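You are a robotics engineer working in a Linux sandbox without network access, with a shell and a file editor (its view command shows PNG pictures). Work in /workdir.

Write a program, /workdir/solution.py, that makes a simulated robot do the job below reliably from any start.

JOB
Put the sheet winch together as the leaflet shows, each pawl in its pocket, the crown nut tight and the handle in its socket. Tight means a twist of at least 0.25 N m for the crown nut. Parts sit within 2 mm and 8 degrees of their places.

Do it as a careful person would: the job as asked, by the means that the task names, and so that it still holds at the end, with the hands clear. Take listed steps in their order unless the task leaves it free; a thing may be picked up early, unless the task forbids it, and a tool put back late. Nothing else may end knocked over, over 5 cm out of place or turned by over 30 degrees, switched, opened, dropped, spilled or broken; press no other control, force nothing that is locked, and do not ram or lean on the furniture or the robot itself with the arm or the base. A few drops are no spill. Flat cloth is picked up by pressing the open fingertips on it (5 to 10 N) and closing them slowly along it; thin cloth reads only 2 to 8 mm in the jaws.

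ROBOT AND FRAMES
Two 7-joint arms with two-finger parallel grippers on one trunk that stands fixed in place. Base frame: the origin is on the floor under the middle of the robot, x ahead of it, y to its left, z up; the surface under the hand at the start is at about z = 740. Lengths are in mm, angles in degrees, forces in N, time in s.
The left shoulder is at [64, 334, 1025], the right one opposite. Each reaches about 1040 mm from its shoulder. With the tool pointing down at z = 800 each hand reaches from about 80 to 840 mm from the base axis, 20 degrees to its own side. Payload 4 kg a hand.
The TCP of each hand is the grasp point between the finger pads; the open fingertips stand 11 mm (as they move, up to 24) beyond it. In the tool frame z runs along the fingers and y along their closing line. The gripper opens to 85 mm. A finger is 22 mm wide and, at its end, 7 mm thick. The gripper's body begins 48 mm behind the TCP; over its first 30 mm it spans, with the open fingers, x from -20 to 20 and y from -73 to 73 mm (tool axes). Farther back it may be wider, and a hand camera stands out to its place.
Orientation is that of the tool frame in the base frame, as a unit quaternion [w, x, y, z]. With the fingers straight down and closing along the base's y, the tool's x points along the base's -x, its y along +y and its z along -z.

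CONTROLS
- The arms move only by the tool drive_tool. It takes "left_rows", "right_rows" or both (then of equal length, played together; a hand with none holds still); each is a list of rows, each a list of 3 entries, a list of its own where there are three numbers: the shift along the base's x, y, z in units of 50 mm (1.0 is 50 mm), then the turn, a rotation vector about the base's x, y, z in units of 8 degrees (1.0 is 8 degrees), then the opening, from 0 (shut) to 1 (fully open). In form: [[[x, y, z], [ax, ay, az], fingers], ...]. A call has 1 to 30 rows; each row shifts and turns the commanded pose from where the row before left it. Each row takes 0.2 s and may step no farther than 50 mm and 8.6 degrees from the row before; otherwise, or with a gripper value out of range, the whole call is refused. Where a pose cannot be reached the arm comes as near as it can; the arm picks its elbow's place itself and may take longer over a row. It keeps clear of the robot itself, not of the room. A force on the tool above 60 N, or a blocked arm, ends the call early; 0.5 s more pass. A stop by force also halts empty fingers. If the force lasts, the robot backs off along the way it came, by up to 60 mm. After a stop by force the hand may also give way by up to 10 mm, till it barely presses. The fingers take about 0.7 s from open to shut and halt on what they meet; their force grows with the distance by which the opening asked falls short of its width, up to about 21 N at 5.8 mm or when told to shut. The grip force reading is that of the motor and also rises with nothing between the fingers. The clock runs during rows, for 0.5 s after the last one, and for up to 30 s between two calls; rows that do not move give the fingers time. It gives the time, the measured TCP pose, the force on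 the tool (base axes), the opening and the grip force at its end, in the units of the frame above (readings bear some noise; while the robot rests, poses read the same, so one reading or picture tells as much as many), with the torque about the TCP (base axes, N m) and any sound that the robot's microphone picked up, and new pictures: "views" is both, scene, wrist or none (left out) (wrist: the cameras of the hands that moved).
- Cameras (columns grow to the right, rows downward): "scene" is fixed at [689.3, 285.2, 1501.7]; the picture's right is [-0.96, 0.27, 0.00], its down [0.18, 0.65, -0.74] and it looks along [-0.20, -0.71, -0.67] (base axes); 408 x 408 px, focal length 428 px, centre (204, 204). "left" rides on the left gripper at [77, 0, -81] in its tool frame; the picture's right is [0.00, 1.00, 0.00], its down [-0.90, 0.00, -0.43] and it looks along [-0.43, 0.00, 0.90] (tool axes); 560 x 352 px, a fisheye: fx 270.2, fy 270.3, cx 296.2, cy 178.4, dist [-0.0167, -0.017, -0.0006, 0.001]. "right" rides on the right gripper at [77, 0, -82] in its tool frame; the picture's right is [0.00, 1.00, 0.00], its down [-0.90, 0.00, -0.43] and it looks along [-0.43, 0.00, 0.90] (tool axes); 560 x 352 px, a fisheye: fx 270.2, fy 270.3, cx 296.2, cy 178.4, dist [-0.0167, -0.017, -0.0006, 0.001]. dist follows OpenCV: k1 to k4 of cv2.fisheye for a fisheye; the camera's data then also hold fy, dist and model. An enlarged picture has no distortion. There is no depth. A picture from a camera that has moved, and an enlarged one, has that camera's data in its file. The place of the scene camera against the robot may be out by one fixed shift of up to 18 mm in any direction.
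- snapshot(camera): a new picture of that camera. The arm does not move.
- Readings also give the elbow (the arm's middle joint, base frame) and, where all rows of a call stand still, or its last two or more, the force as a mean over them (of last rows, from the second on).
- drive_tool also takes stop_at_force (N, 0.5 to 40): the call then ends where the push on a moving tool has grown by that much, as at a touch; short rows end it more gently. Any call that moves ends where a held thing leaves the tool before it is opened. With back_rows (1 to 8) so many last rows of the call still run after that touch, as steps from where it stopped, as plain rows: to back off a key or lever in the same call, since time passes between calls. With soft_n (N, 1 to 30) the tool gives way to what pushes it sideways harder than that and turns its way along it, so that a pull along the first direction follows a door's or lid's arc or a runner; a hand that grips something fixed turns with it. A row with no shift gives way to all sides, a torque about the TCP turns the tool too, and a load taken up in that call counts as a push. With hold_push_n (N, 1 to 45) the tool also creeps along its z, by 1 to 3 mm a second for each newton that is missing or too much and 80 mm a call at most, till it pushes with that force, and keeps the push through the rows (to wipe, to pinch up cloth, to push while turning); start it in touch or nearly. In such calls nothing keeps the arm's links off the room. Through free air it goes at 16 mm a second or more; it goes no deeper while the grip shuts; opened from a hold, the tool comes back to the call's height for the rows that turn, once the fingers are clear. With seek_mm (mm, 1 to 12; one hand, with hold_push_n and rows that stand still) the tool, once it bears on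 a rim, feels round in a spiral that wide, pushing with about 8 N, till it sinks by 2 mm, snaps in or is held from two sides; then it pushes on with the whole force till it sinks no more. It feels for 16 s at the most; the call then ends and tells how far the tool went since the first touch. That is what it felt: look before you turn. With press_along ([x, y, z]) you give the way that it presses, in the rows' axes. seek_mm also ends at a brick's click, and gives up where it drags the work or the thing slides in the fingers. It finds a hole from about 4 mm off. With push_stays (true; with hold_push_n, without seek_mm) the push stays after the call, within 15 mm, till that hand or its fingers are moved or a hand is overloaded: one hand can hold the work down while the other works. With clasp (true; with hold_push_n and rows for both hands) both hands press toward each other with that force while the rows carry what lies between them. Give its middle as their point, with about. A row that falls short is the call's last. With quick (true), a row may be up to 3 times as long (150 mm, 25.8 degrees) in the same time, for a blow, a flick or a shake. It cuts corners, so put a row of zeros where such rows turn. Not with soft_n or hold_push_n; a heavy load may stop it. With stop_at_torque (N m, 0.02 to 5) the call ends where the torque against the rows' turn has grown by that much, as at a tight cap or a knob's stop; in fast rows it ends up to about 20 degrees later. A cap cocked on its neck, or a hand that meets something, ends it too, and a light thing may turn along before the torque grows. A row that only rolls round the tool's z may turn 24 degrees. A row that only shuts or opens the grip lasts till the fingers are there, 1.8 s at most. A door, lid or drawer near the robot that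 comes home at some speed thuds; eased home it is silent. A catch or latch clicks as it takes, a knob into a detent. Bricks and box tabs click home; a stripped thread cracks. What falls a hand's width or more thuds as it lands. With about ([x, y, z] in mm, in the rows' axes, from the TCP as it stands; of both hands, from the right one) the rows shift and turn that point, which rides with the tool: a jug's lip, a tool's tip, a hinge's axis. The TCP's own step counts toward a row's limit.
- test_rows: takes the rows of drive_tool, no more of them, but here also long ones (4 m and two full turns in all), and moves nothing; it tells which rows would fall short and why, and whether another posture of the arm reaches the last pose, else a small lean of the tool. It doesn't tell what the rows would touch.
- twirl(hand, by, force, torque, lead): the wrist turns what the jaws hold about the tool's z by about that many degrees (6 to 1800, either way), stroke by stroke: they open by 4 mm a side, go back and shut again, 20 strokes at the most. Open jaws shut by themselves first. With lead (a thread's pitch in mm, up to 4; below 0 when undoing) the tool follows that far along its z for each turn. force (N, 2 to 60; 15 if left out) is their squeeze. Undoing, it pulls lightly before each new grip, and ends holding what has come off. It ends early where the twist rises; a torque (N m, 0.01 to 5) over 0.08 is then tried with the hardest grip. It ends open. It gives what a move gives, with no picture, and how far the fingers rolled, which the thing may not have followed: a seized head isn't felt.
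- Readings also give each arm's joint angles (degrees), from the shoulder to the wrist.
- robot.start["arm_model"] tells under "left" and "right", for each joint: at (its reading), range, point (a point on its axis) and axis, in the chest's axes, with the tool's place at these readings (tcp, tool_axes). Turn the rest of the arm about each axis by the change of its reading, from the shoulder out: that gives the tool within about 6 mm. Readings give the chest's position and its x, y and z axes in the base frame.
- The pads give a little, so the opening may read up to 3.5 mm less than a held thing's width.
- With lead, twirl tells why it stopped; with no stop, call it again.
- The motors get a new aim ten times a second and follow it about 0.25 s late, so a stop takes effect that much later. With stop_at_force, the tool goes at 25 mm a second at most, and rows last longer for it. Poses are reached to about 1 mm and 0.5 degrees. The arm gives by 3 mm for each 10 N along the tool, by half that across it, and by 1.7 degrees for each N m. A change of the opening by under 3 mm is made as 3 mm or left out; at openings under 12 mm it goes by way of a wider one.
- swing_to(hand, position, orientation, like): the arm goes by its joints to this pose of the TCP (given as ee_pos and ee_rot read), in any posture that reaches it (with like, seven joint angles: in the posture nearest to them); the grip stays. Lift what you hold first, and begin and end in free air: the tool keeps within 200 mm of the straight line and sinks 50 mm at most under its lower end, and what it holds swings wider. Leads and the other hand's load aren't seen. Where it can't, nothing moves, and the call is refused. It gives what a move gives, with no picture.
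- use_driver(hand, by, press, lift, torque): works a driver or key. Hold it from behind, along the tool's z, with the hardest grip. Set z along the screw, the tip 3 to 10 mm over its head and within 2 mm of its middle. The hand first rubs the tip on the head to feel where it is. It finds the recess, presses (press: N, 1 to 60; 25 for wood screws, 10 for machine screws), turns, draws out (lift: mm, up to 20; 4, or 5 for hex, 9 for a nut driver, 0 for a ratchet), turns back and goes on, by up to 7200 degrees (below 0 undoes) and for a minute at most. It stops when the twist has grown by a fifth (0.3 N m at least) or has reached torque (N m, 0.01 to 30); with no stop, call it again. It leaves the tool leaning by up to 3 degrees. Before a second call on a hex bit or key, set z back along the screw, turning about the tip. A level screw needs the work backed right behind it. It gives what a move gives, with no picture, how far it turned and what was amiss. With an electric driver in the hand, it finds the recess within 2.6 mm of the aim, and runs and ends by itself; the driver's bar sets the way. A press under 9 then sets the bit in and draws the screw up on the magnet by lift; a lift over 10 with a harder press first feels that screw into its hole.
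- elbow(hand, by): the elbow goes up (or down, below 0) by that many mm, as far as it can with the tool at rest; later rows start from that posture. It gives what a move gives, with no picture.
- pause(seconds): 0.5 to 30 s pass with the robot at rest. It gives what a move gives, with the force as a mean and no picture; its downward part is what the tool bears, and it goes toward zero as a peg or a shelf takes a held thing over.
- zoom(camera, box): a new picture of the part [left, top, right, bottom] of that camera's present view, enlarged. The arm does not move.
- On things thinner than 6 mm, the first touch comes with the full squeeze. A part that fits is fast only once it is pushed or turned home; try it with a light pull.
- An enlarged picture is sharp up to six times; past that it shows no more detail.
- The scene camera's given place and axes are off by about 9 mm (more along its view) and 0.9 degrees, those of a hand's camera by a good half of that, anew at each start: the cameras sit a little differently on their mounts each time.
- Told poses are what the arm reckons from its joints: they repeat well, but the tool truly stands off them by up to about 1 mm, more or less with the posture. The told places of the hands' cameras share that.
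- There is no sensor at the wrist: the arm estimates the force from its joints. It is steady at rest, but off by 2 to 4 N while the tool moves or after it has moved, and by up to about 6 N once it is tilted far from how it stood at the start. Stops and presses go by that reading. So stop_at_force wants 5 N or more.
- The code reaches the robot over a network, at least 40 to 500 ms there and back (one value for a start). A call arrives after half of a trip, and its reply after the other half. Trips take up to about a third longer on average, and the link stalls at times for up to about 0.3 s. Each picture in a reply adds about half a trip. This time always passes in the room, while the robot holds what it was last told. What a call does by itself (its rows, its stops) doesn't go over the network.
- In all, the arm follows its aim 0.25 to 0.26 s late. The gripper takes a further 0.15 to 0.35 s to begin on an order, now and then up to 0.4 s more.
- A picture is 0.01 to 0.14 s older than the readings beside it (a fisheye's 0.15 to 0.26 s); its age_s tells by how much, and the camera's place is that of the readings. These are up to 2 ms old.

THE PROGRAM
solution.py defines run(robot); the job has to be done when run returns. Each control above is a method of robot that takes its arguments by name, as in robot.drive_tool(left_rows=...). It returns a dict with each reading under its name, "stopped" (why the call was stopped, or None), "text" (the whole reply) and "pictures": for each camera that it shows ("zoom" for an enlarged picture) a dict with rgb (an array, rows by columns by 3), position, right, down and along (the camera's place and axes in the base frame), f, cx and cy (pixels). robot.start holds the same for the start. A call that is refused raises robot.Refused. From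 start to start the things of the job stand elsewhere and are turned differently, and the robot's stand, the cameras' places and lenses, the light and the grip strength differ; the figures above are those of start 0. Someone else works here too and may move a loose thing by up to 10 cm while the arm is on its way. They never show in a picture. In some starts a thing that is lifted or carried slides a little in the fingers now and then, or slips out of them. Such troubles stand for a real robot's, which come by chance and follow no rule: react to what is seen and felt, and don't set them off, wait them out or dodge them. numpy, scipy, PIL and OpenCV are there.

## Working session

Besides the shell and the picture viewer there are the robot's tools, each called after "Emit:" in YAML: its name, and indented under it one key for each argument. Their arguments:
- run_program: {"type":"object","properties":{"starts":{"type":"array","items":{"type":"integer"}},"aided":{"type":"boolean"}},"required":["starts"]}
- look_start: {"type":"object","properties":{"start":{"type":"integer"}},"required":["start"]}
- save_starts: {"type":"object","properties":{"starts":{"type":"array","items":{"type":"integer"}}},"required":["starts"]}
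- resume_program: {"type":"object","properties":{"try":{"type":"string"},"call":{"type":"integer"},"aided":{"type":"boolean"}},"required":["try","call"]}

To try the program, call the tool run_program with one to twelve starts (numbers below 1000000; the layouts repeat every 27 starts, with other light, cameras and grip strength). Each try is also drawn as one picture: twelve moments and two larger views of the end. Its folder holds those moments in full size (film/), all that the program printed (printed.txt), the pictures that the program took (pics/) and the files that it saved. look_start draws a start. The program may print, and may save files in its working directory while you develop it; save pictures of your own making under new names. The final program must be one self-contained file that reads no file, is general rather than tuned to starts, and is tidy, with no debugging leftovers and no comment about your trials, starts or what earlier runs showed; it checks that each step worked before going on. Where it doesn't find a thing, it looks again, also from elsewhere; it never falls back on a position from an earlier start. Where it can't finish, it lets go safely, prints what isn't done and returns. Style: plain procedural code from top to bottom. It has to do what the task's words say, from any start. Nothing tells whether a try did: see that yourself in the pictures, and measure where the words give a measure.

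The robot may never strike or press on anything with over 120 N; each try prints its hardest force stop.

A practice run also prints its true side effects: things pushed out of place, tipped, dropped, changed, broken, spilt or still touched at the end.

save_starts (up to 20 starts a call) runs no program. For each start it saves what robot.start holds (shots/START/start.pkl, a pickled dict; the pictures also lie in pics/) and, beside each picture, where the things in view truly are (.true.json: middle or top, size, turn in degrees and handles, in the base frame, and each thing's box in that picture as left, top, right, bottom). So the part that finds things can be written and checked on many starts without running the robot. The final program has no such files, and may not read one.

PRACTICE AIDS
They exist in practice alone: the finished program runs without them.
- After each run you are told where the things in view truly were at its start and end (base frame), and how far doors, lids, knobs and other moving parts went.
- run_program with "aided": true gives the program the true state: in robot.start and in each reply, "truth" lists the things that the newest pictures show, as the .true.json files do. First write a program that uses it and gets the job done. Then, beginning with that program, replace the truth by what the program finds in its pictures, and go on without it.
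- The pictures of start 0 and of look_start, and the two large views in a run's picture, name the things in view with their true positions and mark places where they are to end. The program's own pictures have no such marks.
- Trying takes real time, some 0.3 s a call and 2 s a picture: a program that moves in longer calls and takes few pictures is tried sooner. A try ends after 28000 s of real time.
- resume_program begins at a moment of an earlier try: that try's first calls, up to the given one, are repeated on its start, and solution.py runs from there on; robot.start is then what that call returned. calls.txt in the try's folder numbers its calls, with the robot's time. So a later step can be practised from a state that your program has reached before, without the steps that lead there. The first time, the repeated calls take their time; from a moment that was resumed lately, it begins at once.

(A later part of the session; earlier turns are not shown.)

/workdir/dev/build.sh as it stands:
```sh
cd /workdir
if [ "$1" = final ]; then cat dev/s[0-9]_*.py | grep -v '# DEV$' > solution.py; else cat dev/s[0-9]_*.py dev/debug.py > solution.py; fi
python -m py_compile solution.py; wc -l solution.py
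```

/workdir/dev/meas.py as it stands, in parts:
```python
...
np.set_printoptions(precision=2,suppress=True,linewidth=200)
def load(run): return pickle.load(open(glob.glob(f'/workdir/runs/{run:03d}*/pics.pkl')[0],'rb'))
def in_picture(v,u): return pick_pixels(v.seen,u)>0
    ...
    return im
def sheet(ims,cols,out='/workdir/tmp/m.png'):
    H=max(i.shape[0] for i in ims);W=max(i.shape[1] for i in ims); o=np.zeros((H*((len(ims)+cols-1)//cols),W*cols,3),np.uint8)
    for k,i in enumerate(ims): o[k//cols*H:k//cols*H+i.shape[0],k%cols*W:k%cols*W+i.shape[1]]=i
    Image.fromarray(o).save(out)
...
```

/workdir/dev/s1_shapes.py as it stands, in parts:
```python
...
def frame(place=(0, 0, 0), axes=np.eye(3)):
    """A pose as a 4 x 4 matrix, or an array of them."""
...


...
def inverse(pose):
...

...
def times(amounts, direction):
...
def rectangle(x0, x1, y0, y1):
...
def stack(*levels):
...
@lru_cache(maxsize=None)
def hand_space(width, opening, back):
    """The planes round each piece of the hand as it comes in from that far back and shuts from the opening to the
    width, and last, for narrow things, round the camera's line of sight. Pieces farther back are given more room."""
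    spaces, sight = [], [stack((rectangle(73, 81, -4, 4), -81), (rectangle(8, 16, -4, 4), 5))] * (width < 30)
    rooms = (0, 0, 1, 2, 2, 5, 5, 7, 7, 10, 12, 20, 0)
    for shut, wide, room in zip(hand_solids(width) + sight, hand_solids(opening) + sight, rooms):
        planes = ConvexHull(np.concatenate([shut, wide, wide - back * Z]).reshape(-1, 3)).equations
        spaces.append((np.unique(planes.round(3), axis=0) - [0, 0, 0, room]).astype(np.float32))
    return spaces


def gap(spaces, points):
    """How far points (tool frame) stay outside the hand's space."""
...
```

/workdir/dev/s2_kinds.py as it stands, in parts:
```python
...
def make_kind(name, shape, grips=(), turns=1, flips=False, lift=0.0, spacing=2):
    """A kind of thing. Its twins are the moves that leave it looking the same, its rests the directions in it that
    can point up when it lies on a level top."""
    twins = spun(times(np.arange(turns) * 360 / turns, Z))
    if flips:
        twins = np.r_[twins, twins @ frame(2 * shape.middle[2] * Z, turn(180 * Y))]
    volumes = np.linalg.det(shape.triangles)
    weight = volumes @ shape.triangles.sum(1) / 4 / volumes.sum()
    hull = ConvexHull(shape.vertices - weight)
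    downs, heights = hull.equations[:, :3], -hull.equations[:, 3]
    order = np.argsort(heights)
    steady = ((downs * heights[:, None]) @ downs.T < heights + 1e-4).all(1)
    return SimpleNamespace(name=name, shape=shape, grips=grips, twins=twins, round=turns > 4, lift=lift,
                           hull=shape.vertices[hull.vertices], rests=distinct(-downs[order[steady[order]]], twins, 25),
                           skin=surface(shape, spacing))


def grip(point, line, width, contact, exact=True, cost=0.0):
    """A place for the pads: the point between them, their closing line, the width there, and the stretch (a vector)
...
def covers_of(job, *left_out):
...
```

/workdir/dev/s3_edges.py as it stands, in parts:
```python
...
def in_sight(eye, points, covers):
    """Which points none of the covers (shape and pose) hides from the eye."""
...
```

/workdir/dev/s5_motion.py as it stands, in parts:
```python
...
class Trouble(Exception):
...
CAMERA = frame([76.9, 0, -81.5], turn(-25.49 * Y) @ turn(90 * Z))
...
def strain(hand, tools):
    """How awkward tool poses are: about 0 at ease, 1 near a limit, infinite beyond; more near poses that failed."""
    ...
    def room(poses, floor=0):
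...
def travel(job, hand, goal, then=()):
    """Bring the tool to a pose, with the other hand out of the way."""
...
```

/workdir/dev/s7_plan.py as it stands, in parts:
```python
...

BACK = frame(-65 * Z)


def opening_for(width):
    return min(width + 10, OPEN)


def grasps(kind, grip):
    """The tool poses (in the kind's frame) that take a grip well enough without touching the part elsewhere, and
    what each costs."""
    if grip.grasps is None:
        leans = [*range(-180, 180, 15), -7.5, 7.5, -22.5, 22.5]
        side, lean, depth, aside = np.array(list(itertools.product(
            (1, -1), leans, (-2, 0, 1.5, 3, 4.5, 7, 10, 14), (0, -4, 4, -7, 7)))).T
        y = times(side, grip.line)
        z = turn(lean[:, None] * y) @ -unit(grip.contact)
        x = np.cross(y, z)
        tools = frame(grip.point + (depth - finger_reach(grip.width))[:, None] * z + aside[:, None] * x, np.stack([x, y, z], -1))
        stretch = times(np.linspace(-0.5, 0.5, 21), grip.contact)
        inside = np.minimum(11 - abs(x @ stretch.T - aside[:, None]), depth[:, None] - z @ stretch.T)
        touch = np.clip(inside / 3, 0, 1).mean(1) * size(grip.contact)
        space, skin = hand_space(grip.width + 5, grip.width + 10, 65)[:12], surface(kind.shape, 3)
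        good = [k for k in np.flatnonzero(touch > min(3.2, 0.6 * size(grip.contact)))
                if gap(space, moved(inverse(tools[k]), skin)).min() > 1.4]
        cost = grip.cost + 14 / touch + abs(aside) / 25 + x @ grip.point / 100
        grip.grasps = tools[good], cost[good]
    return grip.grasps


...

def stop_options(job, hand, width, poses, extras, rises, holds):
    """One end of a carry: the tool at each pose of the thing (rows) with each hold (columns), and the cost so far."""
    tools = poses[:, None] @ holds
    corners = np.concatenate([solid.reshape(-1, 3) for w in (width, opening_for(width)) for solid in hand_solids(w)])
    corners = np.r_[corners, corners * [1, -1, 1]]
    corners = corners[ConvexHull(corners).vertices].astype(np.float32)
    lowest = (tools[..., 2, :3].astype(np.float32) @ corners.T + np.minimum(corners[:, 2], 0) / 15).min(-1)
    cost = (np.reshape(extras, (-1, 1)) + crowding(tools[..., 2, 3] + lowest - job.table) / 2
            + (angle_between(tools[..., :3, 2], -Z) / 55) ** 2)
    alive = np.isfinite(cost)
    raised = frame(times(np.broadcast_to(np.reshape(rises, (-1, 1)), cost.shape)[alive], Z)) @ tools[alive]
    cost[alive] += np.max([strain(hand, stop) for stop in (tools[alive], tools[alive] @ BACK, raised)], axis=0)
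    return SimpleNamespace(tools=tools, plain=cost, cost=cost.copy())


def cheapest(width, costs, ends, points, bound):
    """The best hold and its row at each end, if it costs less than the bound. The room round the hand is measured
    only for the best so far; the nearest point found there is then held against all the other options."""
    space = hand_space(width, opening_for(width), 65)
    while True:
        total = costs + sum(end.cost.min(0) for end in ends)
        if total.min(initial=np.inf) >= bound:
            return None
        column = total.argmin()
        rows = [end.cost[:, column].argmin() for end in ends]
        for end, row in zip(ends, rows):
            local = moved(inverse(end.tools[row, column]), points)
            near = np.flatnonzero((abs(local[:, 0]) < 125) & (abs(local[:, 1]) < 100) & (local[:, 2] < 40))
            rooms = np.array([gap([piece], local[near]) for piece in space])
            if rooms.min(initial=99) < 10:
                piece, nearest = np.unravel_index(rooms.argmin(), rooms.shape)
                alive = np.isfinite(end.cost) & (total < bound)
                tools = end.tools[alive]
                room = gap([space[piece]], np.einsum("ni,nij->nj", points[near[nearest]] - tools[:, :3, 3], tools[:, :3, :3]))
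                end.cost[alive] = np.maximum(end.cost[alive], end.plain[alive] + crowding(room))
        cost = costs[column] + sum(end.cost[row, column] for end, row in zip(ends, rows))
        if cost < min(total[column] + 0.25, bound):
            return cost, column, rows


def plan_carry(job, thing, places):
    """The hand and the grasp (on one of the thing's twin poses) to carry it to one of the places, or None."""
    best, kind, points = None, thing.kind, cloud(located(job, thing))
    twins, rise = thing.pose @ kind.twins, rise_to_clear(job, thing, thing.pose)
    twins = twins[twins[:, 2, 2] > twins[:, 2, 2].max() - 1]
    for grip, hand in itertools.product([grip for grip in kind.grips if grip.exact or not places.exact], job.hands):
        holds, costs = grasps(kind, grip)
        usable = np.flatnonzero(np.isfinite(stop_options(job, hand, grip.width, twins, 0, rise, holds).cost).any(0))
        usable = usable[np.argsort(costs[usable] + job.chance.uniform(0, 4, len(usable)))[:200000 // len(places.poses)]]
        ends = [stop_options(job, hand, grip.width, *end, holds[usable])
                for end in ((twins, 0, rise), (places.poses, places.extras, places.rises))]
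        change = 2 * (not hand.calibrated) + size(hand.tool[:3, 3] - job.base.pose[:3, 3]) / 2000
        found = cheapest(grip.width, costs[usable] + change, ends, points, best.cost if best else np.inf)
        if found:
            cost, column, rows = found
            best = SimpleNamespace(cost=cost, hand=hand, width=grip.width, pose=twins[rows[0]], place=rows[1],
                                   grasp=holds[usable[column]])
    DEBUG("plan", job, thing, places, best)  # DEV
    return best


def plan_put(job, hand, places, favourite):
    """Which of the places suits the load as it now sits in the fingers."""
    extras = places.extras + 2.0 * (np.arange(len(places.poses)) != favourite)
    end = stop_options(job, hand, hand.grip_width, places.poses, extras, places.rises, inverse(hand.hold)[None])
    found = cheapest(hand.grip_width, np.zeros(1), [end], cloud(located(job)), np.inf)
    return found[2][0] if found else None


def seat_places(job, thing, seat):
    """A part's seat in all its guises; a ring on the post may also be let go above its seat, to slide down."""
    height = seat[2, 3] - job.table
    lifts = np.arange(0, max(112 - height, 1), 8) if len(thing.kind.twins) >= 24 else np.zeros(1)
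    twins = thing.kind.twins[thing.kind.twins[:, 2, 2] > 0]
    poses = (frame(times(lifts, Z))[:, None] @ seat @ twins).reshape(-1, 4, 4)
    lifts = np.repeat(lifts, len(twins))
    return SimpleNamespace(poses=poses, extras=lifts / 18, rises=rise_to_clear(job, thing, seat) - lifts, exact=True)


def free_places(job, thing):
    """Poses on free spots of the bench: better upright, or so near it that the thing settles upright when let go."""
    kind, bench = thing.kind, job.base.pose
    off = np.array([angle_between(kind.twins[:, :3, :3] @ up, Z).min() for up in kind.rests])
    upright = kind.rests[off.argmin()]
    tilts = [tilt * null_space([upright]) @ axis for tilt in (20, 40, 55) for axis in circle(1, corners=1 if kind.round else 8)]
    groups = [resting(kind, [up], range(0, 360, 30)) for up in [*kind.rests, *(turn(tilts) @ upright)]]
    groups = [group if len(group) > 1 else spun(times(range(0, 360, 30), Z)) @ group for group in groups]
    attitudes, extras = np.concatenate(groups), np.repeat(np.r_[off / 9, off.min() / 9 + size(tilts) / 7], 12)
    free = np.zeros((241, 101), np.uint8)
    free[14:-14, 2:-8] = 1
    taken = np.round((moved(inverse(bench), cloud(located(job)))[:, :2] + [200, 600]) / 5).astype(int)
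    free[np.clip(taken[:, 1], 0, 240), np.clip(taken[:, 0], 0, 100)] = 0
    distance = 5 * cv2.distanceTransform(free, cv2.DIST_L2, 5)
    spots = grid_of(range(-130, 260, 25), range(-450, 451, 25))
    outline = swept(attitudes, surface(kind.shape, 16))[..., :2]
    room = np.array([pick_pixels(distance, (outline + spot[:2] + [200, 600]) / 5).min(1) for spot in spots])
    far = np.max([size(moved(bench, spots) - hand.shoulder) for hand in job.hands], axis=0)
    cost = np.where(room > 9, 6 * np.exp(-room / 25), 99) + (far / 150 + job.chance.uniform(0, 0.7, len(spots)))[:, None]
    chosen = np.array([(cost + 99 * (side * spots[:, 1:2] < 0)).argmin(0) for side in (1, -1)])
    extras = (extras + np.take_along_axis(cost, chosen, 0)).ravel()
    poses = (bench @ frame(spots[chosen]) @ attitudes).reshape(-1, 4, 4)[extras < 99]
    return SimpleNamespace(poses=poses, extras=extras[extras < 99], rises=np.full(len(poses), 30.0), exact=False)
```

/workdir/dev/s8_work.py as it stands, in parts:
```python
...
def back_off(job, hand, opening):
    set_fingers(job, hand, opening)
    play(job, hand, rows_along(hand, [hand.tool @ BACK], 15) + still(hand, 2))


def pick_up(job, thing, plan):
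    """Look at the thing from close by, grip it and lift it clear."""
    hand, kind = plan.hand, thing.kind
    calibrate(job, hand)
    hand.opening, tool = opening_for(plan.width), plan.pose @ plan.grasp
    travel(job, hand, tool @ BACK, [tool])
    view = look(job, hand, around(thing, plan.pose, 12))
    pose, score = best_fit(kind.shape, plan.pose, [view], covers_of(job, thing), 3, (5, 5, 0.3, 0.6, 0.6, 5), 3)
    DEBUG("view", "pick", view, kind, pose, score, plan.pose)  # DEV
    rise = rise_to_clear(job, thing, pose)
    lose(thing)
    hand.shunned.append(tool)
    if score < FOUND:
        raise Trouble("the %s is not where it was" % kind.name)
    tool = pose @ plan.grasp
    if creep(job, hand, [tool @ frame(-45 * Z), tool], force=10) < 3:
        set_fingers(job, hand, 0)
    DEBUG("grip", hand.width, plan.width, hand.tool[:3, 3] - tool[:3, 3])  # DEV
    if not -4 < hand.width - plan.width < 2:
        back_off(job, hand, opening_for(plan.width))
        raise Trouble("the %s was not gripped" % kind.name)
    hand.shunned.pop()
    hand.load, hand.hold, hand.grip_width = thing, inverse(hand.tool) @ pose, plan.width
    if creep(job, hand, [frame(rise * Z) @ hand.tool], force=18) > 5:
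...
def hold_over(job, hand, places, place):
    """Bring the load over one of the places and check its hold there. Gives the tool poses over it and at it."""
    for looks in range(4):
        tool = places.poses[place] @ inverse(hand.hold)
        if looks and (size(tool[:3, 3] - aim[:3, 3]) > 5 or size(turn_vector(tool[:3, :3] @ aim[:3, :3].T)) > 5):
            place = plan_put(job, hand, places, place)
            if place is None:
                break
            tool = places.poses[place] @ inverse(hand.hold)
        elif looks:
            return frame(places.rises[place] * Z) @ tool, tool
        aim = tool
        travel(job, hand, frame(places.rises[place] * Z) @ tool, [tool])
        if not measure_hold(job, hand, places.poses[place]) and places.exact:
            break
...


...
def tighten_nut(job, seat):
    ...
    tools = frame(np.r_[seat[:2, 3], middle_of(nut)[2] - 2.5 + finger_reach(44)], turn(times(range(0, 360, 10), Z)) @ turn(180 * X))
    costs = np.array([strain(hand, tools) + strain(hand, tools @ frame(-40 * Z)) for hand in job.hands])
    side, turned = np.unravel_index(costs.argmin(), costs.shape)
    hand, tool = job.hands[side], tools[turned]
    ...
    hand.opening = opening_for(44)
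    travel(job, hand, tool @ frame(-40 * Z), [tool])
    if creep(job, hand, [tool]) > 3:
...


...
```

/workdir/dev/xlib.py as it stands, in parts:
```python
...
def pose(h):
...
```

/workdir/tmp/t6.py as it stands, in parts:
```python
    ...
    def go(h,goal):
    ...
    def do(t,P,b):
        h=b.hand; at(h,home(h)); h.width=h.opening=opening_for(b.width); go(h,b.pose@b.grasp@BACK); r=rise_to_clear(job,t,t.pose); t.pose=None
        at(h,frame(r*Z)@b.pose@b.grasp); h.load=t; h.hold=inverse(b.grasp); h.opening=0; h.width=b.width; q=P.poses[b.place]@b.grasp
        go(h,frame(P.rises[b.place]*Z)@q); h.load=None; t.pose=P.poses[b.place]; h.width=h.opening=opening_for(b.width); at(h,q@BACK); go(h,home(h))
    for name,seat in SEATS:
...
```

```bash
cd /workdir && export OMP_NUM_THREADS=1 && python - <<'E'
import re
def sub(f,a,b):
    s=open(f).read(); assert s.count(a)==1,(f,a,s.count(a)); open(f,'w').write(s.replace(a,b))
open('tmp/ed.py','w').write('''def sub(f,a,b):
    import glob; f=glob.glob('/workdir/dev/'+f+'*.py')[0]
    s=open(f).read(); assert s.count(a)==1,(f,a,s.count(a)); open(f,'w').write(s.replace(a,b))
''')
exec(open('tmp/ed.py').read())
sub('s1','''def hand_space(width, opening, back):
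    """The planes round each piece of the hand as it comes in from that far back and shuts from the opening to the
    width, and last, for narrow things, round the camera's line of sight. Pieces farther back are given more room."""
    spaces, sight = [], [stack((rectangle(73, 81, -4, 4), -81), (rectangle(8, 16, -4, 4), 5))] * (width < 30)''',
'''def hand_space(width, opening, back, with_sight=False):
    """The planes round each piece of the hand as it comes in from that far back and shuts from the opening to the
    width, and if asked round the camera's line of sight. Pieces farther back are given more room."""
    spaces, sight = [], [stack((rectangle(73, 81, -4, 4), -81), (rectangle(8, 16, -4, 4), 5))] * with_sight''')
sub('s2','order = np.argsort(heights)','order = np.argsort(heights + downs[:, 2] / 100)')
sub('s7','BACK = frame(-65 * Z)','APPROACH, RETREAT = 65, 35')
sub('s7','''def opening_for(width):''','''def drawn_back(tools, distance):
    return tools @ frame(-distance * Z)


def opening_for(width):''')
sub('s7','-7.5, 7.5, -22.5, 22.5]','-5, 5, -7.5, 7.5, -10, 10, -22, 22]')
sub('s7','grip.width + 10, 65)[:12]','grip.width + 10, APPROACH)')
sub('s7','14 / touch','14 / np.maximum(touch, 1)')
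sub('s7','''def stop_options(job, hand, width, poses, extras, rises, holds):''','''def stop_options(job, hand, width, holds, back, poses, extras, rises):''')
sub('s7','tools[alive] @ BACK, raised','drawn_back(tools[alive], back), raised')
sub('s7','''    return SimpleNamespace(tools=tools, plain=cost, cost=cost.copy())


def cheapest(width, costs, ends, points, bound):''','''    space = hand_space(width, opening_for(width), back, back == APPROACH and width < 30)
    return SimpleNamespace(tools=tools, plain=cost, cost=cost.copy(), space=space)


def cheapest(costs, ends, points, bound):''')
sub('s7','''    space = hand_space(width, opening_for(width), 65)
    while True''','''    while True''')
sub('s7','for piece in space])','for piece in end.space])')
sub('s7','gap([space[piece]]','gap([end.space[piece]]')
sub('s7','stop_options(job, hand, grip.width, twins, 0, rise, holds)','stop_options(job, hand, grip.width, holds, APPROACH, twins, 0, rise)')
sub('s7','''        ends = [stop_options(job, hand, grip.width, *end, holds[usable])
                for end in ((twins, 0, rise), (places.poses, places.extras, places.rises))]''','''        ends = [stop_options(job, hand, grip.width, holds[usable], *end)
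                for end in ((APPROACH, twins, 0, rise), (RETREAT, places.poses, places.extras, places.rises))]''')
sub('s7','cheapest(grip.width, costs','cheapest(costs')
sub('s7','''hand.grip_width, places.poses, extras, places.rises, inverse(hand.hold)[None])
    found = cheapest(hand.grip_width, np''','''hand.grip_width, inverse(hand.hold)[None], RETREAT, places.poses, extras, places.rises)
    found = cheapest(np''')
sub('s7','''    lifts = np.arange(0, max(112 - height, 1), 8) if len(thing.kind.twins) >= 24 else np.zeros(1)''',
'''    lifts = np.r_[0, 3, np.arange(8, 112 - height, 8)] if len(thing.kind.twins) >= 24 else np.zeros(1)''')
sub('s7','''    upright = kind.rests[off.argmin()]
''','''    upright, useful = kind.rests[off.argmin()], off <= (off.max() if off.max() > 120 else off.min())
''')
sub('s7','[*kind.rests, *(turn','[*kind.rests[useful], *(turn')
sub('s7','np.r_[off / 9,','np.r_[off[useful] / 9,')
sub('s8','[hand.tool @ BACK], 15)','[drawn_back(hand.tool, RETREAT)], 10)')
sub('s8','travel(job, hand, tool @ BACK, [tool])','travel(job, hand, drawn_back(tool, APPROACH), [tool])')
sub('s8','[tool @ frame(-45 * Z), tool]','[drawn_back(tool, 45), tool]')
sub('s8','strain(hand, tools @ frame(-40 * Z))','strain(hand, drawn_back(tools, RETREAT))')
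sub('s8','travel(job, hand, tool @ frame(-40 * Z), [tool])','travel(job, hand, drawn_back(tool, RETREAT), [tool])')
sub('s8','''        aim = tool
        travel(job, hand, frame(places.rises[place] * Z) @ tool, [tool])
''','''        aim, over = tool, frame(places.rises[place] * Z) @ tool
        stops = over @ frame(times([0, -35, 35], Y))
        hidden = [not in_sight((stop @ CAMERA)[:3, 3], (stop @ hand.hold)[None, :3, 3], covers_of(job))[0] for stop in stops]
        travel(job, hand, stops[np.argmin(strain(hand, stops) + 9 * np.array(hidden) + [0, 3, 3])], [over, tool])
''')
s=open('tmp/t6.py').read().replace('b.pose@b.grasp@BACK','drawn_back(b.pose@b.grasp,APPROACH)').replace('q@BACK','drawn_back(q,RETREAT)')
s=s.replace("go(h,frame(P.rises[b.place]*Z)@q);","stops=frame(P.rises[b.place]*Z)@q@frame(times([0,-35,35],Y)); hid=[not in_sight((s@CAMERA)[:3,3],(s@h.hold)[None,:3,3],covers_of(job))[0] for s in stops]; go(h,stops[np.argmin(strain(h,stops)+9*np.array(hid)+[0,3,3])]);")
open('tmp/t6.py','w').write(s)
E
(python tmp/t6.py 32 27 28 33 34 35 > tmp/o1.txt 2>&1 &  python tmp/t6.py 36 41 46 48 49 52 > tmp/o2.txt 2>&1; wait); head -18 tmp/o1.txt | cut -c12-170; cat tmp/o1.txt tmp/o2.txt | grep -v " plan " | cut -c1-170
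```

```text
plan pawl left cost 5.16 w 23.0 lean 1 0 hold [ 4.   0.  24.2] at [471.8 186.  771.7] to [673.7  -6.3 768. ] [0. 0. 1.]
plan pawl right cost 7.31 w 23.0 lean 14 14 hold [ 0.   0.  26.2] at [561.  204.1 772.4] to [673.7 -53.7 768. ] [0. 0. 1.]
plan pawl left cost 4.68 w 23.0 lean 3 0 hold [ 4.   0.  24.2] at [550.7 111.3 771.3] to [626.3  -6.3 768. ] [0. 0. 1.]
NO PLAN pawl True
ASIDE pawl left cost 9.02 w 23.0 lean 4 4 hold [ 0.   0.  22.7] at [775.  401.4 770. ] to [519.5  20.  740. ] [0. 0. 1.]
plan pawl right cost 4.59 w 23.0 lean 0 0 hold [ 4.   0.  24.2] at [520.   16.  771.7] to [626.3 -53.7 768. ] [0. 0. 1.]
plan spindle right cost 2.25 w 20.0 lean 10 9 hold [-6.5  0.  58.3] at [ 766.  -180.   854.9] to [650. -30. 811.] [0. 0. 1.]
plan thrust washer left cost 8.01 w 51.0 lean 45 45 hold [ 7.   0.  16.5] at [754.2 336.9 775.2] to [650. -30. 784.] [0. 0. 1.]
plan roller bearing right cost 4.11 w 41.0 lean 43 45 hold [ 7.   0.  21.1] at [502.6 242.4 771. ] to [650. -30. 785.] [0. 0. 1.]
plan bearing spacer left cost 7.37 w 39.0 lean 10 9 hold [-7.   0.  19.8] at [657.1 141.5 765.6] to [650. -30. 847.] [0. 0. 1.]
plan roller bearing right cost 3.94 w 41.0 lean 29 29 hold [-0.   0.  22.6] at [804.4  20.9 770.1] to [650. -30. 820.] [0. 0. 1.]
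plan drum left cost 2.53 w 58.0 lean 29 29 hold [ 3.5  0.  25.6] at [557.7 376.9 792.2] to [650. -30. 774.] [0. 0. 1.]
plan wide-bore jaw right cost 3.43 w 52.0 lean 0 0 hold [ 0.   0.  18.8] at [479.6 100.  766.6] to [650. -30. 839.] [0. 0. 1.]
plan stripper ring right cost 4.6 w 59.6 lean 0 0 hold [ 0.   0.  16.2] at [ 538.9 -309.6  761.7] to [650. -30. 844.] [0. 0. 1.]
plan crown jaw right cost 3.51 w 50.0 lean 0 0 hold [ 0.   0.  20.7] at [ 597.7 -428.3  767.9] to [650. -30. 847.] [0. 0. 1.]
plan nylon washer left cost 7.31 w 48.0 lean 4 4 hold [ 0.   0.  18.5] at [758.5 245.  777. ] to [650. -30. 864.] [0. 0. 1.]
plan feeder arm right cost 5.9 w 18.0 lean 8 29 hold [13.4  0.  42.7] at [746.7 -91.3 785.3] to [650.  -30.  865.5] [0. 0. 1.]
plan crown nut right cost 3.58 w 44.6 lean 1 0 hold [ 0.   0.  19.1] at [ 490.7 -173.4  764.8] to [650.  -30.  880.5] [0. 0. 1.]
   3 c0 t0 NO PLAN pawl True
   4 c0 t0 ASIDE pawl left cost 9.02 w 23.0 lean 4 4 hold [ 0.   0.  22.7] at [775.  401.4 770. ] to [519.5  20.  740. ] [0. 0. 1.]
  25 c0 t0 NO PLAN pawl True
  26 c0 t0 ASIDE pawl right cost 9.89 w 12.0 lean 14 14 hold [-9.3  0.  23.1] at [ 816.7 -471.   771.5] to [ 735.8 -141.3  740. ] [0. 0. 1.]
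  27 c0 t0 NO PLAN pawl True
  27 c0 t0 ASIDE pawl right cost 10.07 w 23.0 lean 8 7 hold [ 0.   0.  24.2] at [ 768.6 -486.2  770.5] to [ 700.3 -142.2  740. ] [0. 0. 1.]
  28 c0 t0 NO PLAN pawl True
  28 c0 t0 ASIDE pawl right cost 8.79 w 23.0 lean 0 0 hold [ 0.   0.  21.2] at [ 700.1 -141.7  768.7] to [ 700.  -248.2  740. ] [0. 0. 1.]
  64 c0 t0 NO PLAN handle True
  64 c0 t0 ASIDE handle left cost 16.6 w 11.0 lean 14 55 hold [-18.8 -26.5  17.5] at [779.7 364.2 782.4] to [558.6 293.1 827.3] [-0.5 -0.4  0.7]
  81 c0 t0 ASIDE handle right cost 8.0 w 24.4 lean 2 1 hold [  5.9   0.  -10.6] at [ 638.1 -294.7  773.6] to [520.3  47.6 756.4] [-0.1  0.   1. ]
  86 c0 t0 NO PLAN pawl True
  87 c0 t0 ASIDE pawl left cost 9.01 w 23.0 lean 0 9 hold [ 0.   0.  22.7] at [494.1 248.6 769.8] to [570.  170.5 740. ] [0. 0. 1.]
  87 c0 t0 NO PLAN pawl True
  88 c0 t0 ASIDE pawl left cost 9.16 w 23.0 lean 0 0 hold [ 0.   0.  21.2] at [570.  170.  768.7] to [670.  120.5 740. ] [0. 0. 1.]
  89 c0 t0 NO PLAN pawl True
  89 c0 t0 ASIDE pawl left cost 8.61 w 23.0 lean 0 0 hold [ 0.   0.  21.2] at [670.  120.  768.7] to [570.  170.5 740. ] [0. 0. 1.]
 107 c0 t0 NO PLAN feeder arm True
 108 c0 t0 ASIDE feeder arm left cost 14.36 w 9.0 lean 16 28 hold [12.  13.  17.5] at [706.6  31.1 771.3] to [582.  102.5 759.9] [ 0.  -0.9  0.5]
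 109 c0 t0 NO PLAN feeder arm True
 110 c0 t0 ASIDE feeder arm left cost 14.85 w 9.0 lean 28 28 hold [12.  13.  17.5] at [558.   98.2 777.4] to [576.7 232.5 759.9] [ 0.  -0.9  0.5]
 110 c0 t0 NO PLAN feeder arm True
 111 c0 t0 ASIDE feeder arm left cost 14.13 w 9.0 lean 28 28 hold [12.  13.  17.5] at [558.  216.7 777.4] to [582.  102.5 759.9] [ 0.  -0.9  0.5]
 114 c0 t0 NO PLAN pawl True
 114 c0 t0 ASIDE pawl right cost 8.08 w 12.0 lean 0 0 hold [ 5.5  0.  23. ] at [540.  173.  769.4] to [520.   94.5 740. ] [0. 0. 1.]
 115 c0 t0 NO PLAN pawl True
 116 c0 t0 ASIDE pawl right cost 8.17 w 12.0 lean 0 0 hold [ 5.5  0.  21.5] at [520.   89.5 769. ] to [ 570.  -130.5  740. ] [0. 0. 1.]
 116 c0 t0 NO PLAN pawl True
 117 c0 t0 ASIDE pawl right cost 8.01 w 12.0 lean 0 0 hold [ 5.5  0.  21.5] at [ 570.  -135.5  769. ] to [520.   94.5 740. ] [0. 0. 1.]
 132 c0 t0 NO PLAN feeder arm True
 132 c0 t0 ASIDE feeder arm left cost 16.15 w 9.0 lean 11 40 hold [  1.9 -13.   38.2] at [766.   90.6 795.8] to [557.5 276.7 759.9] [ 0.  -0.9  0.5]
 133 c0 t0 NO PLAN feeder arm True
 134 c0 t0 ASIDE feeder arm left cost 14.63 w 9.0 lean 28 28 hold [12.  13.  17.5] at [573.3 258.  777.4] to [ 582.5 -186.7  759.9] [ 0.  -0.9  0.5]
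 134 c0 t0 NO PLAN feeder arm True
 135 c0 t0 ASIDE feeder arm left cost 14.83 w 9.0 lean 28 28 hold [12.  13.  17.5] at [ 566.7 -168.   777.4] to [576.7 282.5 759.9] [ 0.  -0.9  0.5]
 136 c0 t0 NO PLAN handle True
 138 c0 t0 NO PLAN handle False
  19 c0 t0 NO PLAN feeder arm True
  21 c0 t0 NO PLAN feeder arm False
  24 c0 t0 NO PLAN handle True
  25 c0 t0 ASIDE handle right cost 15.27 w 11.0 lean 29 48 hold [ 20.3 -26.5  12.3] at [ 753.7 -347.3  781.4] to [ 661.7 -248.4  825.9] [-0.5  0.5  0.7]
  27 c0 t0 NO PLAN pawl True
  27 c0 t0 ASIDE pawl right cost 12.87 w 12.0 lean 29 29 hold [ 4.8  0.  27.2] at [463.4 376.4 768.2] to [653.5 186.7 740. ] [0. 0. 1.]
  30 c0 t0 NO PLAN pawl True
  30 c0 t0 ASIDE pawl left cost 8.56 w 23.0 lean 0 0 hold [ 0.   0.  21.2] at [450.4 556.8 768.1] to [670.9 169.9 740. ] [0. 0. 1.]
  31 c0 t0 NO PLAN pawl True
  32 c0 t0 ASIDE pawl left cost 8.91 w 12.0 lean 0 0 hold [ 5.5  0.  21.5] at [667.4 173.4 769. ] to [741.5 240.4 740. ] [0. 0. 1.]
  32 c0 t0 NO PLAN pawl True
  33 c0 t0 ASIDE pawl left cost 8.34 w 12.0 lean 0 0 hold [ 5.5  0.  21.5] at [736.7 241.6 769. ] to [670.9 169.9 740. ] [0. 0. 1.]
  67 c0 t0 NO PLAN nylon washer True
  67 c0 t0 ASIDE nylon washer left cost 13.0 w 48.0 lean 14 4 hold [ 0.  0. 17.] at [752.2 142.4 775.4] to [569.7  45.6 748. ] [0.3 0.  0.9]
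  68 c0 t0 NO PLAN nylon washer True
  68 c0 t0 NO PLAN nylon washer False
  72 c0 t0 NO PLAN pawl True
  72 c0 t0 ASIDE pawl right cost 8.51 w 12.0 lean 6 7 hold [-12.5   0.   20.8] at [746.7 -96.7 770. ] to [520.   70.5 740. ] [0. 0. 1.]
  86 c0 t0 NO PLAN nylon washer True
  86 c0 t0 ASIDE nylon washer left cost 13.35 w 48.0 lean 10 9 hold [-0.  0. 17.] at [756.3 147.4 775.8] to [544.4 120.3 748. ] [0.3 0.  0.9]
  87 c0 t0 NO PLAN nylon washer True
  87 c0 t0 NO PLAN nylon washer False
  90 c0 t0 NO PLAN pawl True
  90 c0 t0 ASIDE pawl left cost 7.9 w 23.0 lean 0 0 hold [ 0.   0.  21.2] at [724.8 390.9 768.1] to [520.   19.5 740. ] [0. 0. 1.]
  97 c0 t0 NO PLAN bearing spacer True
  97 c0 t0 NO PLAN bearing spacer False
 105 c0 t0 NO PLAN feeder arm True
 105 c0 t0 ASIDE feeder arm left cost 30.72 w 46.0 lean 0 0 hold [10.9  5.1  7.3] at [684.7 138.8 763.7] to [545. 157. 749.] [ 0.  0. -1.]
 106 c0 t0 NO PLAN feeder arm True
 106 c0 t0 ASIDE feeder arm left cost 22.95 w 46.0 lean 29 60 hold [-9.9  0.  15.1] at [545.  161.1 765.6] to [515.8  37.6 787. ] [1. 0. 0.]
 107 c0 t0 NO PLAN feeder arm True
 108 c0 t0 ASIDE feeder arm left cost 13.73 w 46.0 lean 68 44 hold [-2.3  0.  33.9] at [504.7  18.5 789.8] to [602.2 182.4 748.4] [-0.4  0.   0.9]
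 109 c0 t0 NO PLAN handle True
 110 c0 t0 ASIDE handle right cost 15.12 w 11.0 lean 16 57 hold [ 14.8 -26.5  25.5] at [ 771.7 -305.7  780.6] to [ 680.  -195.6  755.9] [0.4 0.5 0.8]
 112 c0 t0 NO PLAN pawl True
 113 c0 t0 ASIDE pawl right cost 8.6 w 12.0 lean 4 4 hold [ 5.5  0.  23.5] at [487.7 225.9 769.4] to [ 520.  -205.5  740. ] [0. 0. 1.]
```

```bash
cd /workdir && sh dev/build.sh && printf 'runs\nshots\ntmp\nstart*\n__pycache__\n' > .gitignore && git add -A >/dev/null 2>&1; git -c user.name=me -c user.email=me@x commit -qm draft
```

```text
1636 solution.py
bash: git: command not found
```

Emit:
run_program:
  starts: [32]

```text
start 32: the program ran to its end; ended at 784 s after 567 calls; force stops 0; side effects: none; picture: runs/017_start32/film.png
truly, at the start (base frame, mm): pawl middle [476.0, 185.0, 747.0], turned 157.0 degrees; pawl middle [554.0, 113.0, 747.0], turned -163.0 degrees; pawl middle [563.0, 210.0, 747.0], turned -110.0 degrees; pawl middle [777.0, 401.0, 747.0], turned 7.0 degrees; winch spindle middle [770.0, -180.0, 796.0], turned -90.0 degrees; thrust washer middle [760.0, 333.0, 759.0], turned -92.0 degrees; roller bearing middle [498.0, 251.0, 751.0], turned -10.0 degrees; bearing spacer middle [655.0, 139.0, 745.0], turned 122.0 degrees; roller bearing middle [815.0, 19.0, 751.0], turned 71.0 degrees; winch drum middle [553.0, 368.0, 768.0], turned 74.0 degrees; wide-bore jaw middle [480.0, 100.0, 748.0], turned 165.0 degrees; stripper ring middle [539.0, -310.0, 745.0], turned 8.0 degrees; crown jaw middle [598.0, -429.0, 747.0], turned -143.0 degrees; nylon washer middle [760.0, 245.0, 759.0], turned -90.0 degrees; feeder arm middle [757.0, -75.0, 745.0], turned -33.0 degrees; winch handle middle [516.0, -137.0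, 754.0], turned 101.0 degrees
truly, at the end (base frame, mm): pawl middle [476.0, 185.0, 747.0], turned 157.0 degrees; pawl middle [519.0, 19.0, 747.0], turned 120.0 degrees; pawl middle [563.0, 210.0, 747.0], turned -110.0 degrees; pawl middle [777.0, 401.0, 747.0], turned 7.0 degrees; winch spindle middle [770.0, -180.0, 796.0], turned -90.0 degrees; thrust washer middle [760.0, 333.0, 759.0], turned -92.0 degrees; roller bearing middle [498.0, 251.0, 751.0], turned -10.0 degrees; bearing spacer middle [655.0, 139.0, 745.0], turned 122.0 degrees; roller bearing middle [815.0, 19.0, 751.0], turned 71.0 degrees; winch drum middle [553.0, 368.0, 768.0], turned 74.0 degrees; wide-bore jaw middle [480.0, 100.0, 748.0], turned 165.0 degrees; stripper ring middle [539.0, -310.0, 745.0], turned 8.0 degrees; crown jaw middle [598.0, -429.0, 747.0], turned -143.0 degrees; nylon washer middle [760.0, 245.0, 759.0], turned -90.0 degrees; feeder arm middle [757.0, -75.0, 745.0], turned -33.0 degrees; winch handle middle [516.0, -137.0, 754.0], turned 101.0 degrees
Trying again: the pawl sits badly in the fingers
Trying again: the pawl sits badly in the fingers
Trying again: the pawl sits badly in the fingers
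Trying again: the pawl sits badly in the fingers
Trying again: the pawl sits badly in the fingers
Trying again: the pawl sits badly in the fingers
Trying again: the pawl sits badly in the fingers
Trying again: the pawl sits badly in the fingers
Trying again: the pawl sits badly in the fingers
Trying again: the pawl sits badly in the fingers
Not done: fit the pawl, fit the pawl, fit the pawl, fit the pawl, fit the spindle, fit the thrust washer, fit the roller bearing, fit the bearing spacer, fit the roller bearing, fit the drum, fit the wide-bore jaw, fit the stripper ring, fit the crown jaw, fit the nylon washer, fit the feeder arm, fit the crown nut, fit the handle
```

```bash
cd /workdir; cut -c1-170 runs/017_start32/log.txt | head -64; ls runs/017_start32 | head -8
```

```text
   9 c7 t19 call swing_to None
  13 c11 t19 v001 base base 0.38 [634.1 -16.9 748.2]
  18 c14 t27 v002 calibrate base 0.54 [654.3 -31.3 735.8]
  19 c15 t30 call elbow None
  22 c18 t33 v003 calibrate base 0.43 [654.5 -31.  736.3]
  25 c21 t37 v004 calibrate base 0.64 [651.6 -30.4 734.4]
  25 c21 t37 mount [ 1.7  5.  -3.2] [ 0.2 -0.5 -0. ] [650.2 -31.1 739.5] 0.09
  51 c58 t61 v005 calibrate base 0.59 [641.7 -30.5 742.5]
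  55 c61 t65 v006 calibrate base 0.37 [641.9 -28.4 737.8]
  58 c64 t69 v007 calibrate base 0.43 [643.3 -24.  739.4]
  58 c64 t69 mount [ 0.  -4.8 -3. ] [ 0.3 -0.5  0.1] [649.6 -28.7 741. ] 0.27
  89 c96 t84 found leaflet [ 981.  -135.9  875.1] up [-0.  0.  1.] 0.68 0
 112 c96 t84 found bearing spacer [654.8 137.3 745.5] up [0. 0. 1.] 0.62 0
 113 c96 t84 found crown nut [ 491.  -174.8  745.4] up [0. 0. 1.] 0.6 0
 113 c96 t84 found crown jaw [ 597.8 -429.7  745.9] up [-0. -0.  1.] 0.6 0
 114 c96 t84 found spindle [ 769.9 -181.1  796. ] up [0. 0. 1.] 0.59 0
 114 c96 t84 found wide-bore jaw [479.9  98.5 748.1] up [0. 0. 1.] 0.59 0
 114 c96 t84 found stripper ring [ 538.9 -310.8  745.1] up [-0.  0.  1.] 0.59 0
 115 c96 t84 found roller bearing [498.5 249.  751.6] up [ 0. -0.  1.] 0.55 0
 115 c96 t84 found handle [ 516.5 -137.7  754.2] up [-0.  -1.   0.1] 0.49 0
 116 c96 t84 found drum [553.  366.2 768.7] up [-0.  0.  1.] 0.48 0
 116 c96 t84 found roller bearing [815.1  18.3 750.9] up [-0.  0.  1.] 0.48 0
 117 c96 t84 found feeder arm [757.2 -76.5 744.6] up [-0.4  0.   0.9] 0.46 0
 120 c96 t84 found nylon washer [759.6 243.  759.3] up [0. 0. 1.] 0.56 0
 121 c96 t84 found thrust washer [759.2 331.1 759.5] up [-0.  0.  1.] 0.52 0
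 128 c96 t84 found pawl [476.4 183.  747.9] up [-0. -0.  1.] 0.48 0
 129 c96 t84 found pawl [553.7 112.1 748. ] up [ 0. -0.  1.] 0.42 0
 129 c96 t84 found pawl [563.7 208.5 748.2] up [-0.  0.  1.] 0.38 0
 129 c96 t84 found pawl [775.9 399.3 748. ] up [-0.  0.  1.] 0.32 0
 129 c96 t84 STEP 0 pawl
 129 c96 t84 plan pawl left cost 4.95 w 23.0 lean 2 0 hold [ 4.   0.  24.2] at [550.4 110.3 772.2] to [673.9  -7.5 767.5] [-0. -0.  1.]
 145 c99 t118 v008 pick pawl 0.57 [ 0.2 -1.4  0. ] [-0.  -0.2 -0.6]
 148 c101 t125 grip 23.2 23.0 [-0.2 -0.2  0.1]
 158 c106 t136 v009 held pawl 0.19 [ 0.2 -0.  -0.6] [2.5 3.1 2.3]
 158 c106 t136 PRINT Trying again: the pawl sits badly in the fingers
 164 c109 t143 v010 held pawl 0.59 [-0.1  0.9 -1.7] [-1.7  1.1  1.1]
 177 c121 t161 review pawl [475.8 182.7 748. ] up [-0. -0.  1.] 0.43 0
 177 c121 t161 review pawl [520.3  18.3 748.3] up [-0.1 -0.1  1. ] 0.33 0
 177 c121 t161 review pawl [563.4 207.2 748.9] up [0.1 0.  1. ] 0.23 0
 177 c121 t161 review roller bearing [498.4 248.6 751.9] up [-0. -0.  1.] 0.44 0
 177 c121 t161 review bearing spacer [654.2 137.4 745.5] up [-0.  0.  1.] 0.56 0
 177 c121 t161 review wide-bore jaw [479.7  98.6 748.2] up [ 0. -0.  1.] 0.5 0
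 177 c121 t161 review crown nut [ 490.9 -174.   745.8] up [-0.  0.  1.] 0.48 0
 177 c121 t161 review handle [ 516.4 -137.6  754.4] up [-0.  -1.   0.1] 0.44 0
 233 c130 t201 review pawl [475.9 183.4 747.5] up [ 0. -0.  1.] 0.41 0
 233 c130 t201 review pawl [519.2  18.6 747.3] up [ 0. -0.  1.] 0.51 0
 233 c130 t201 review thrust washer [758.6 331.3 759.8] up [-0. -0.  1.] 0.49 0
 233 c130 t201 review roller bearing [498.3 249.4 751.6] up [ 0. -0.  1.] 0.44 0
 233 c130 t201 review bearing spacer [654.4 137.7 745.8] up [0. 0. 1.] 0.6 0
 234 c130 t201 review drum [552.8 366.5 768.8] up [-0.  0.  1.] 0.47 0
 234 c130 t201 review wide-bore jaw [479.8  98.6 747.7] up [0. 0. 1.] 0.57 0
 234 c130 t201 review nylon washer [759.  243.4 759. ] up [0. 0. 1.] 0.53 0
 235 c130 t201 found pawl [563.4 208.4 747.7] up [-0. -0.  1.] 0.28 0
 235 c130 t201 plan pawl left cost 4.84 w 23.0 lean 2 0 hold [ 4.   0.  24.2] at [517.4  21.1 771.7] to [673.9  -7.5 767.5] [-0. -0.  1.]
 239 c133 t207 v011 pick pawl 0.61 [ 1.4  0.5 -0. ] [-0.1 -0.  -1.3]
 242 c135 t213 grip 22.8 23.0 [-0.5 -0.2 -0.2]
 250 c139 t222 v012 held pawl 0.22 [-0.5 -0.5  0.2] [-0.9  2.  -0.1]
 250 c139 t222 PRINT Trying again: the pawl sits badly in the fingers
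 256 c142 t229 v013 held pawl 0.61 [ 0.1 -0.1 -1. ] [-2.3 -0.3  0.6]
 270 c154 t247 review pawl [476.2 182.2 748.7] up [-0.  0.  1.] 0.36 0
 270 c154 t247 review pawl [519.2  18.1 748.3] up [-0. -0.  1.] 0.34 0
 270 c154 t247 review pawl [563.6 208.9 746.8] up [ 0. -0.  1.] 0.31 0
 270 c154 t247 review bearing spacer [654.2 136.9 746.3] up [ 0. -0.  1.] 0.57 0
 270 c154 t247 review wide-bore jaw [479.8  98.2 748.6] up [ 0. -0.  1.] 0.53 0
calls.txt
film
film.png
job00.pkl
log.txt
pics
printed.txt
solution.py
```

```bash
cd /workdir && cat > tmp/v.py <<'E'
"python tmp/v.py RUNDIRPREFIX n n n -> tmp/m.png"
import sys,glob,cv2,numpy as np
d=sorted(glob.glob('/workdir/runs/'+sys.argv[1]+'*'))[-1]
ims=[]
for n in sys.argv[2:]:
    im=cv2.imread(glob.glob(f'{d}/v{int(n):03d}_*')[0]); s=520/max(im.shape[:2]); im=cv2.resize(im,None,fx=s,fy=s,interpolation=cv2.INTER_CUBIC)
    o=np.zeros((520,520,3),np.uint8); o[:im.shape[0],:im.shape[1]]=im; cv2.putText(o,n,(5,20),0,.7,(0,0,255),2); ims.append(o)
c=min(len(ims),3) if len(ims)!=4 else 2
while len(ims)%c: ims.append(0*ims[0])
cv2.imwrite('/workdir/tmp/m.png',np.vstack([np.hstack(ims[i:i+c]) for i in range(0,len(ims),c)]))
E
python tmp/v.py 017 8 9 10; grep -E "held|pick|plan|NO|REF|call " runs/017_start32/log.txt | cut -c1-130 | tail -32
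```

```text
 389 c262 t375 v018 held pawl 0.21 [-0.2 -0.8  0. ] [-0.7  4.8  0.6]
 396 c265 t382 v019 held pawl 0.55 [ 1.  -0.3  0.5] [-4.   0.3  0.4]
 411 c277 t401 plan pawl left cost 5.01 w 23.0 lean 6 0 hold [ 4.   0.  24.2] at [516.6  24.  771.8] to [673.9  -7.5 767.5] [-0. -
 415 c280 t405 v020 pick pawl 0.56 [ 1.1  0.1 -0.1] [0.  0.1 1.6]
 427 c286 t420 v021 held pawl 0.19 [  9.7   8.  -10.1] [ 24.4 -31.5  -3. ]
 429 c287 t423 call elbow None
 434 c290 t428 v022 held pawl 0.49 [ 0.3  2.2 -1.2] [ 6.5 -0.  -0.3]
 438 c293 t433 v023 held pawl 0.54 [ 0.  -0.6  0.5] [0.2 0.8 0.5]
 449 c299 t450 call swing_to None
 454 c303 t458 call elbow None
 508 c375 t498 plan pawl left cost 5.01 w 23.0 lean 3 0 hold [ 4.   0.  24.2] at [517.3  -3.  771. ] to [673.9  -7.5 767.5] [-0. -
 512 c378 t507 v024 pick pawl 0.52 [2.  0.6 0.6] [-0.5  0.2 -3.2]
 519 c382 t518 call elbow None
 524 c385 t523 v025 held pawl 0.18 [ 0.9  0.2 -0.3] [2.4 3.  1.9]
 530 c388 t529 v026 held pawl 0.62 [ 0.3  0.2 -0.4] [-2.   2.   1.3]
 544 c400 t549 plan pawl left cost 4.84 w 23.0 lean 1 0 hold [ 4.   0.  24.2] at [516.8  21.1 772.5] to [673.9  -7.5 767.5] [-0. -
 546 c403 t553 v027 pick pawl 0.62 [ 0.8  0.4 -0. ] [-0.1 -0.  -1.8]
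 557 c409 t568 v028 held pawl 0.19 [ 2.   0.4 -1.6] [-0.  -0.5 -1.1]
 563 c412 t575 v029 held pawl 0.59 [-0.5  1.2 -1.9] [0.  1.2 0.5]
 578 c424 t594 plan pawl left cost 4.86 w 23.0 lean 2 0 hold [ 4.   0.  24.2] at [517.4  20.5 772.2] to [673.9  -7.5 767.5] [-0. -
 581 c427 t598 v030 pick pawl 0.58 [ 1.3  0.5 -0. ] [-0.1 -0.  -0.6]
 594 c433 t613 v031 held pawl 0.19 [ 0.4 -0.5 -1. ] [2.5 2.2 1.6]
 600 c436 t620 v032 held pawl 0.59 [ 0.2  0.6 -0.4] [-1.   1.5  0.7]
 661 c514 t672 plan pawl left cost 5.13 w 23.0 lean 0 0 hold [ 4.   0.  24.2] at [517.4  21.7 771.5] to [673.9  -7.5 767.5] [-0. -
 670 c519 t687 v033 pick pawl 0.61 [ 0.9  0.7 -0.1] [-0.2  0.   0.1]
 682 c525 t702 v034 held pawl 0.19 [ 0.5 -0.5  0.1] [-0.5 -0.1 -0.2]
 688 c528 t709 v035 held pawl 0.6 [ 0.3  1.  -0.5] [-0.2 -0.   0.5]
 702 c540 t728 plan pawl left cost 4.87 w 23.0 lean 2 0 hold [ 4.   0.  24.2] at [516.7  21.2 772.5] to [673.9  -7.5 767.5] [-0. -
 705 c543 t732 v036 pick pawl 0.6 [ 1.   0.1 -0.1] [-0.2  0.1 -1.9]
 716 c549 t747 v037 held pawl 0.18 [ 0.9  1.2 -1.9] [3.9 1.4 1.9]
 722 c552 t754 v038 held pawl 0.6 [-0.8  1.2 -1.8] [0.2 2.4 0.9]
 742 c567 t783 call swing_to None
```

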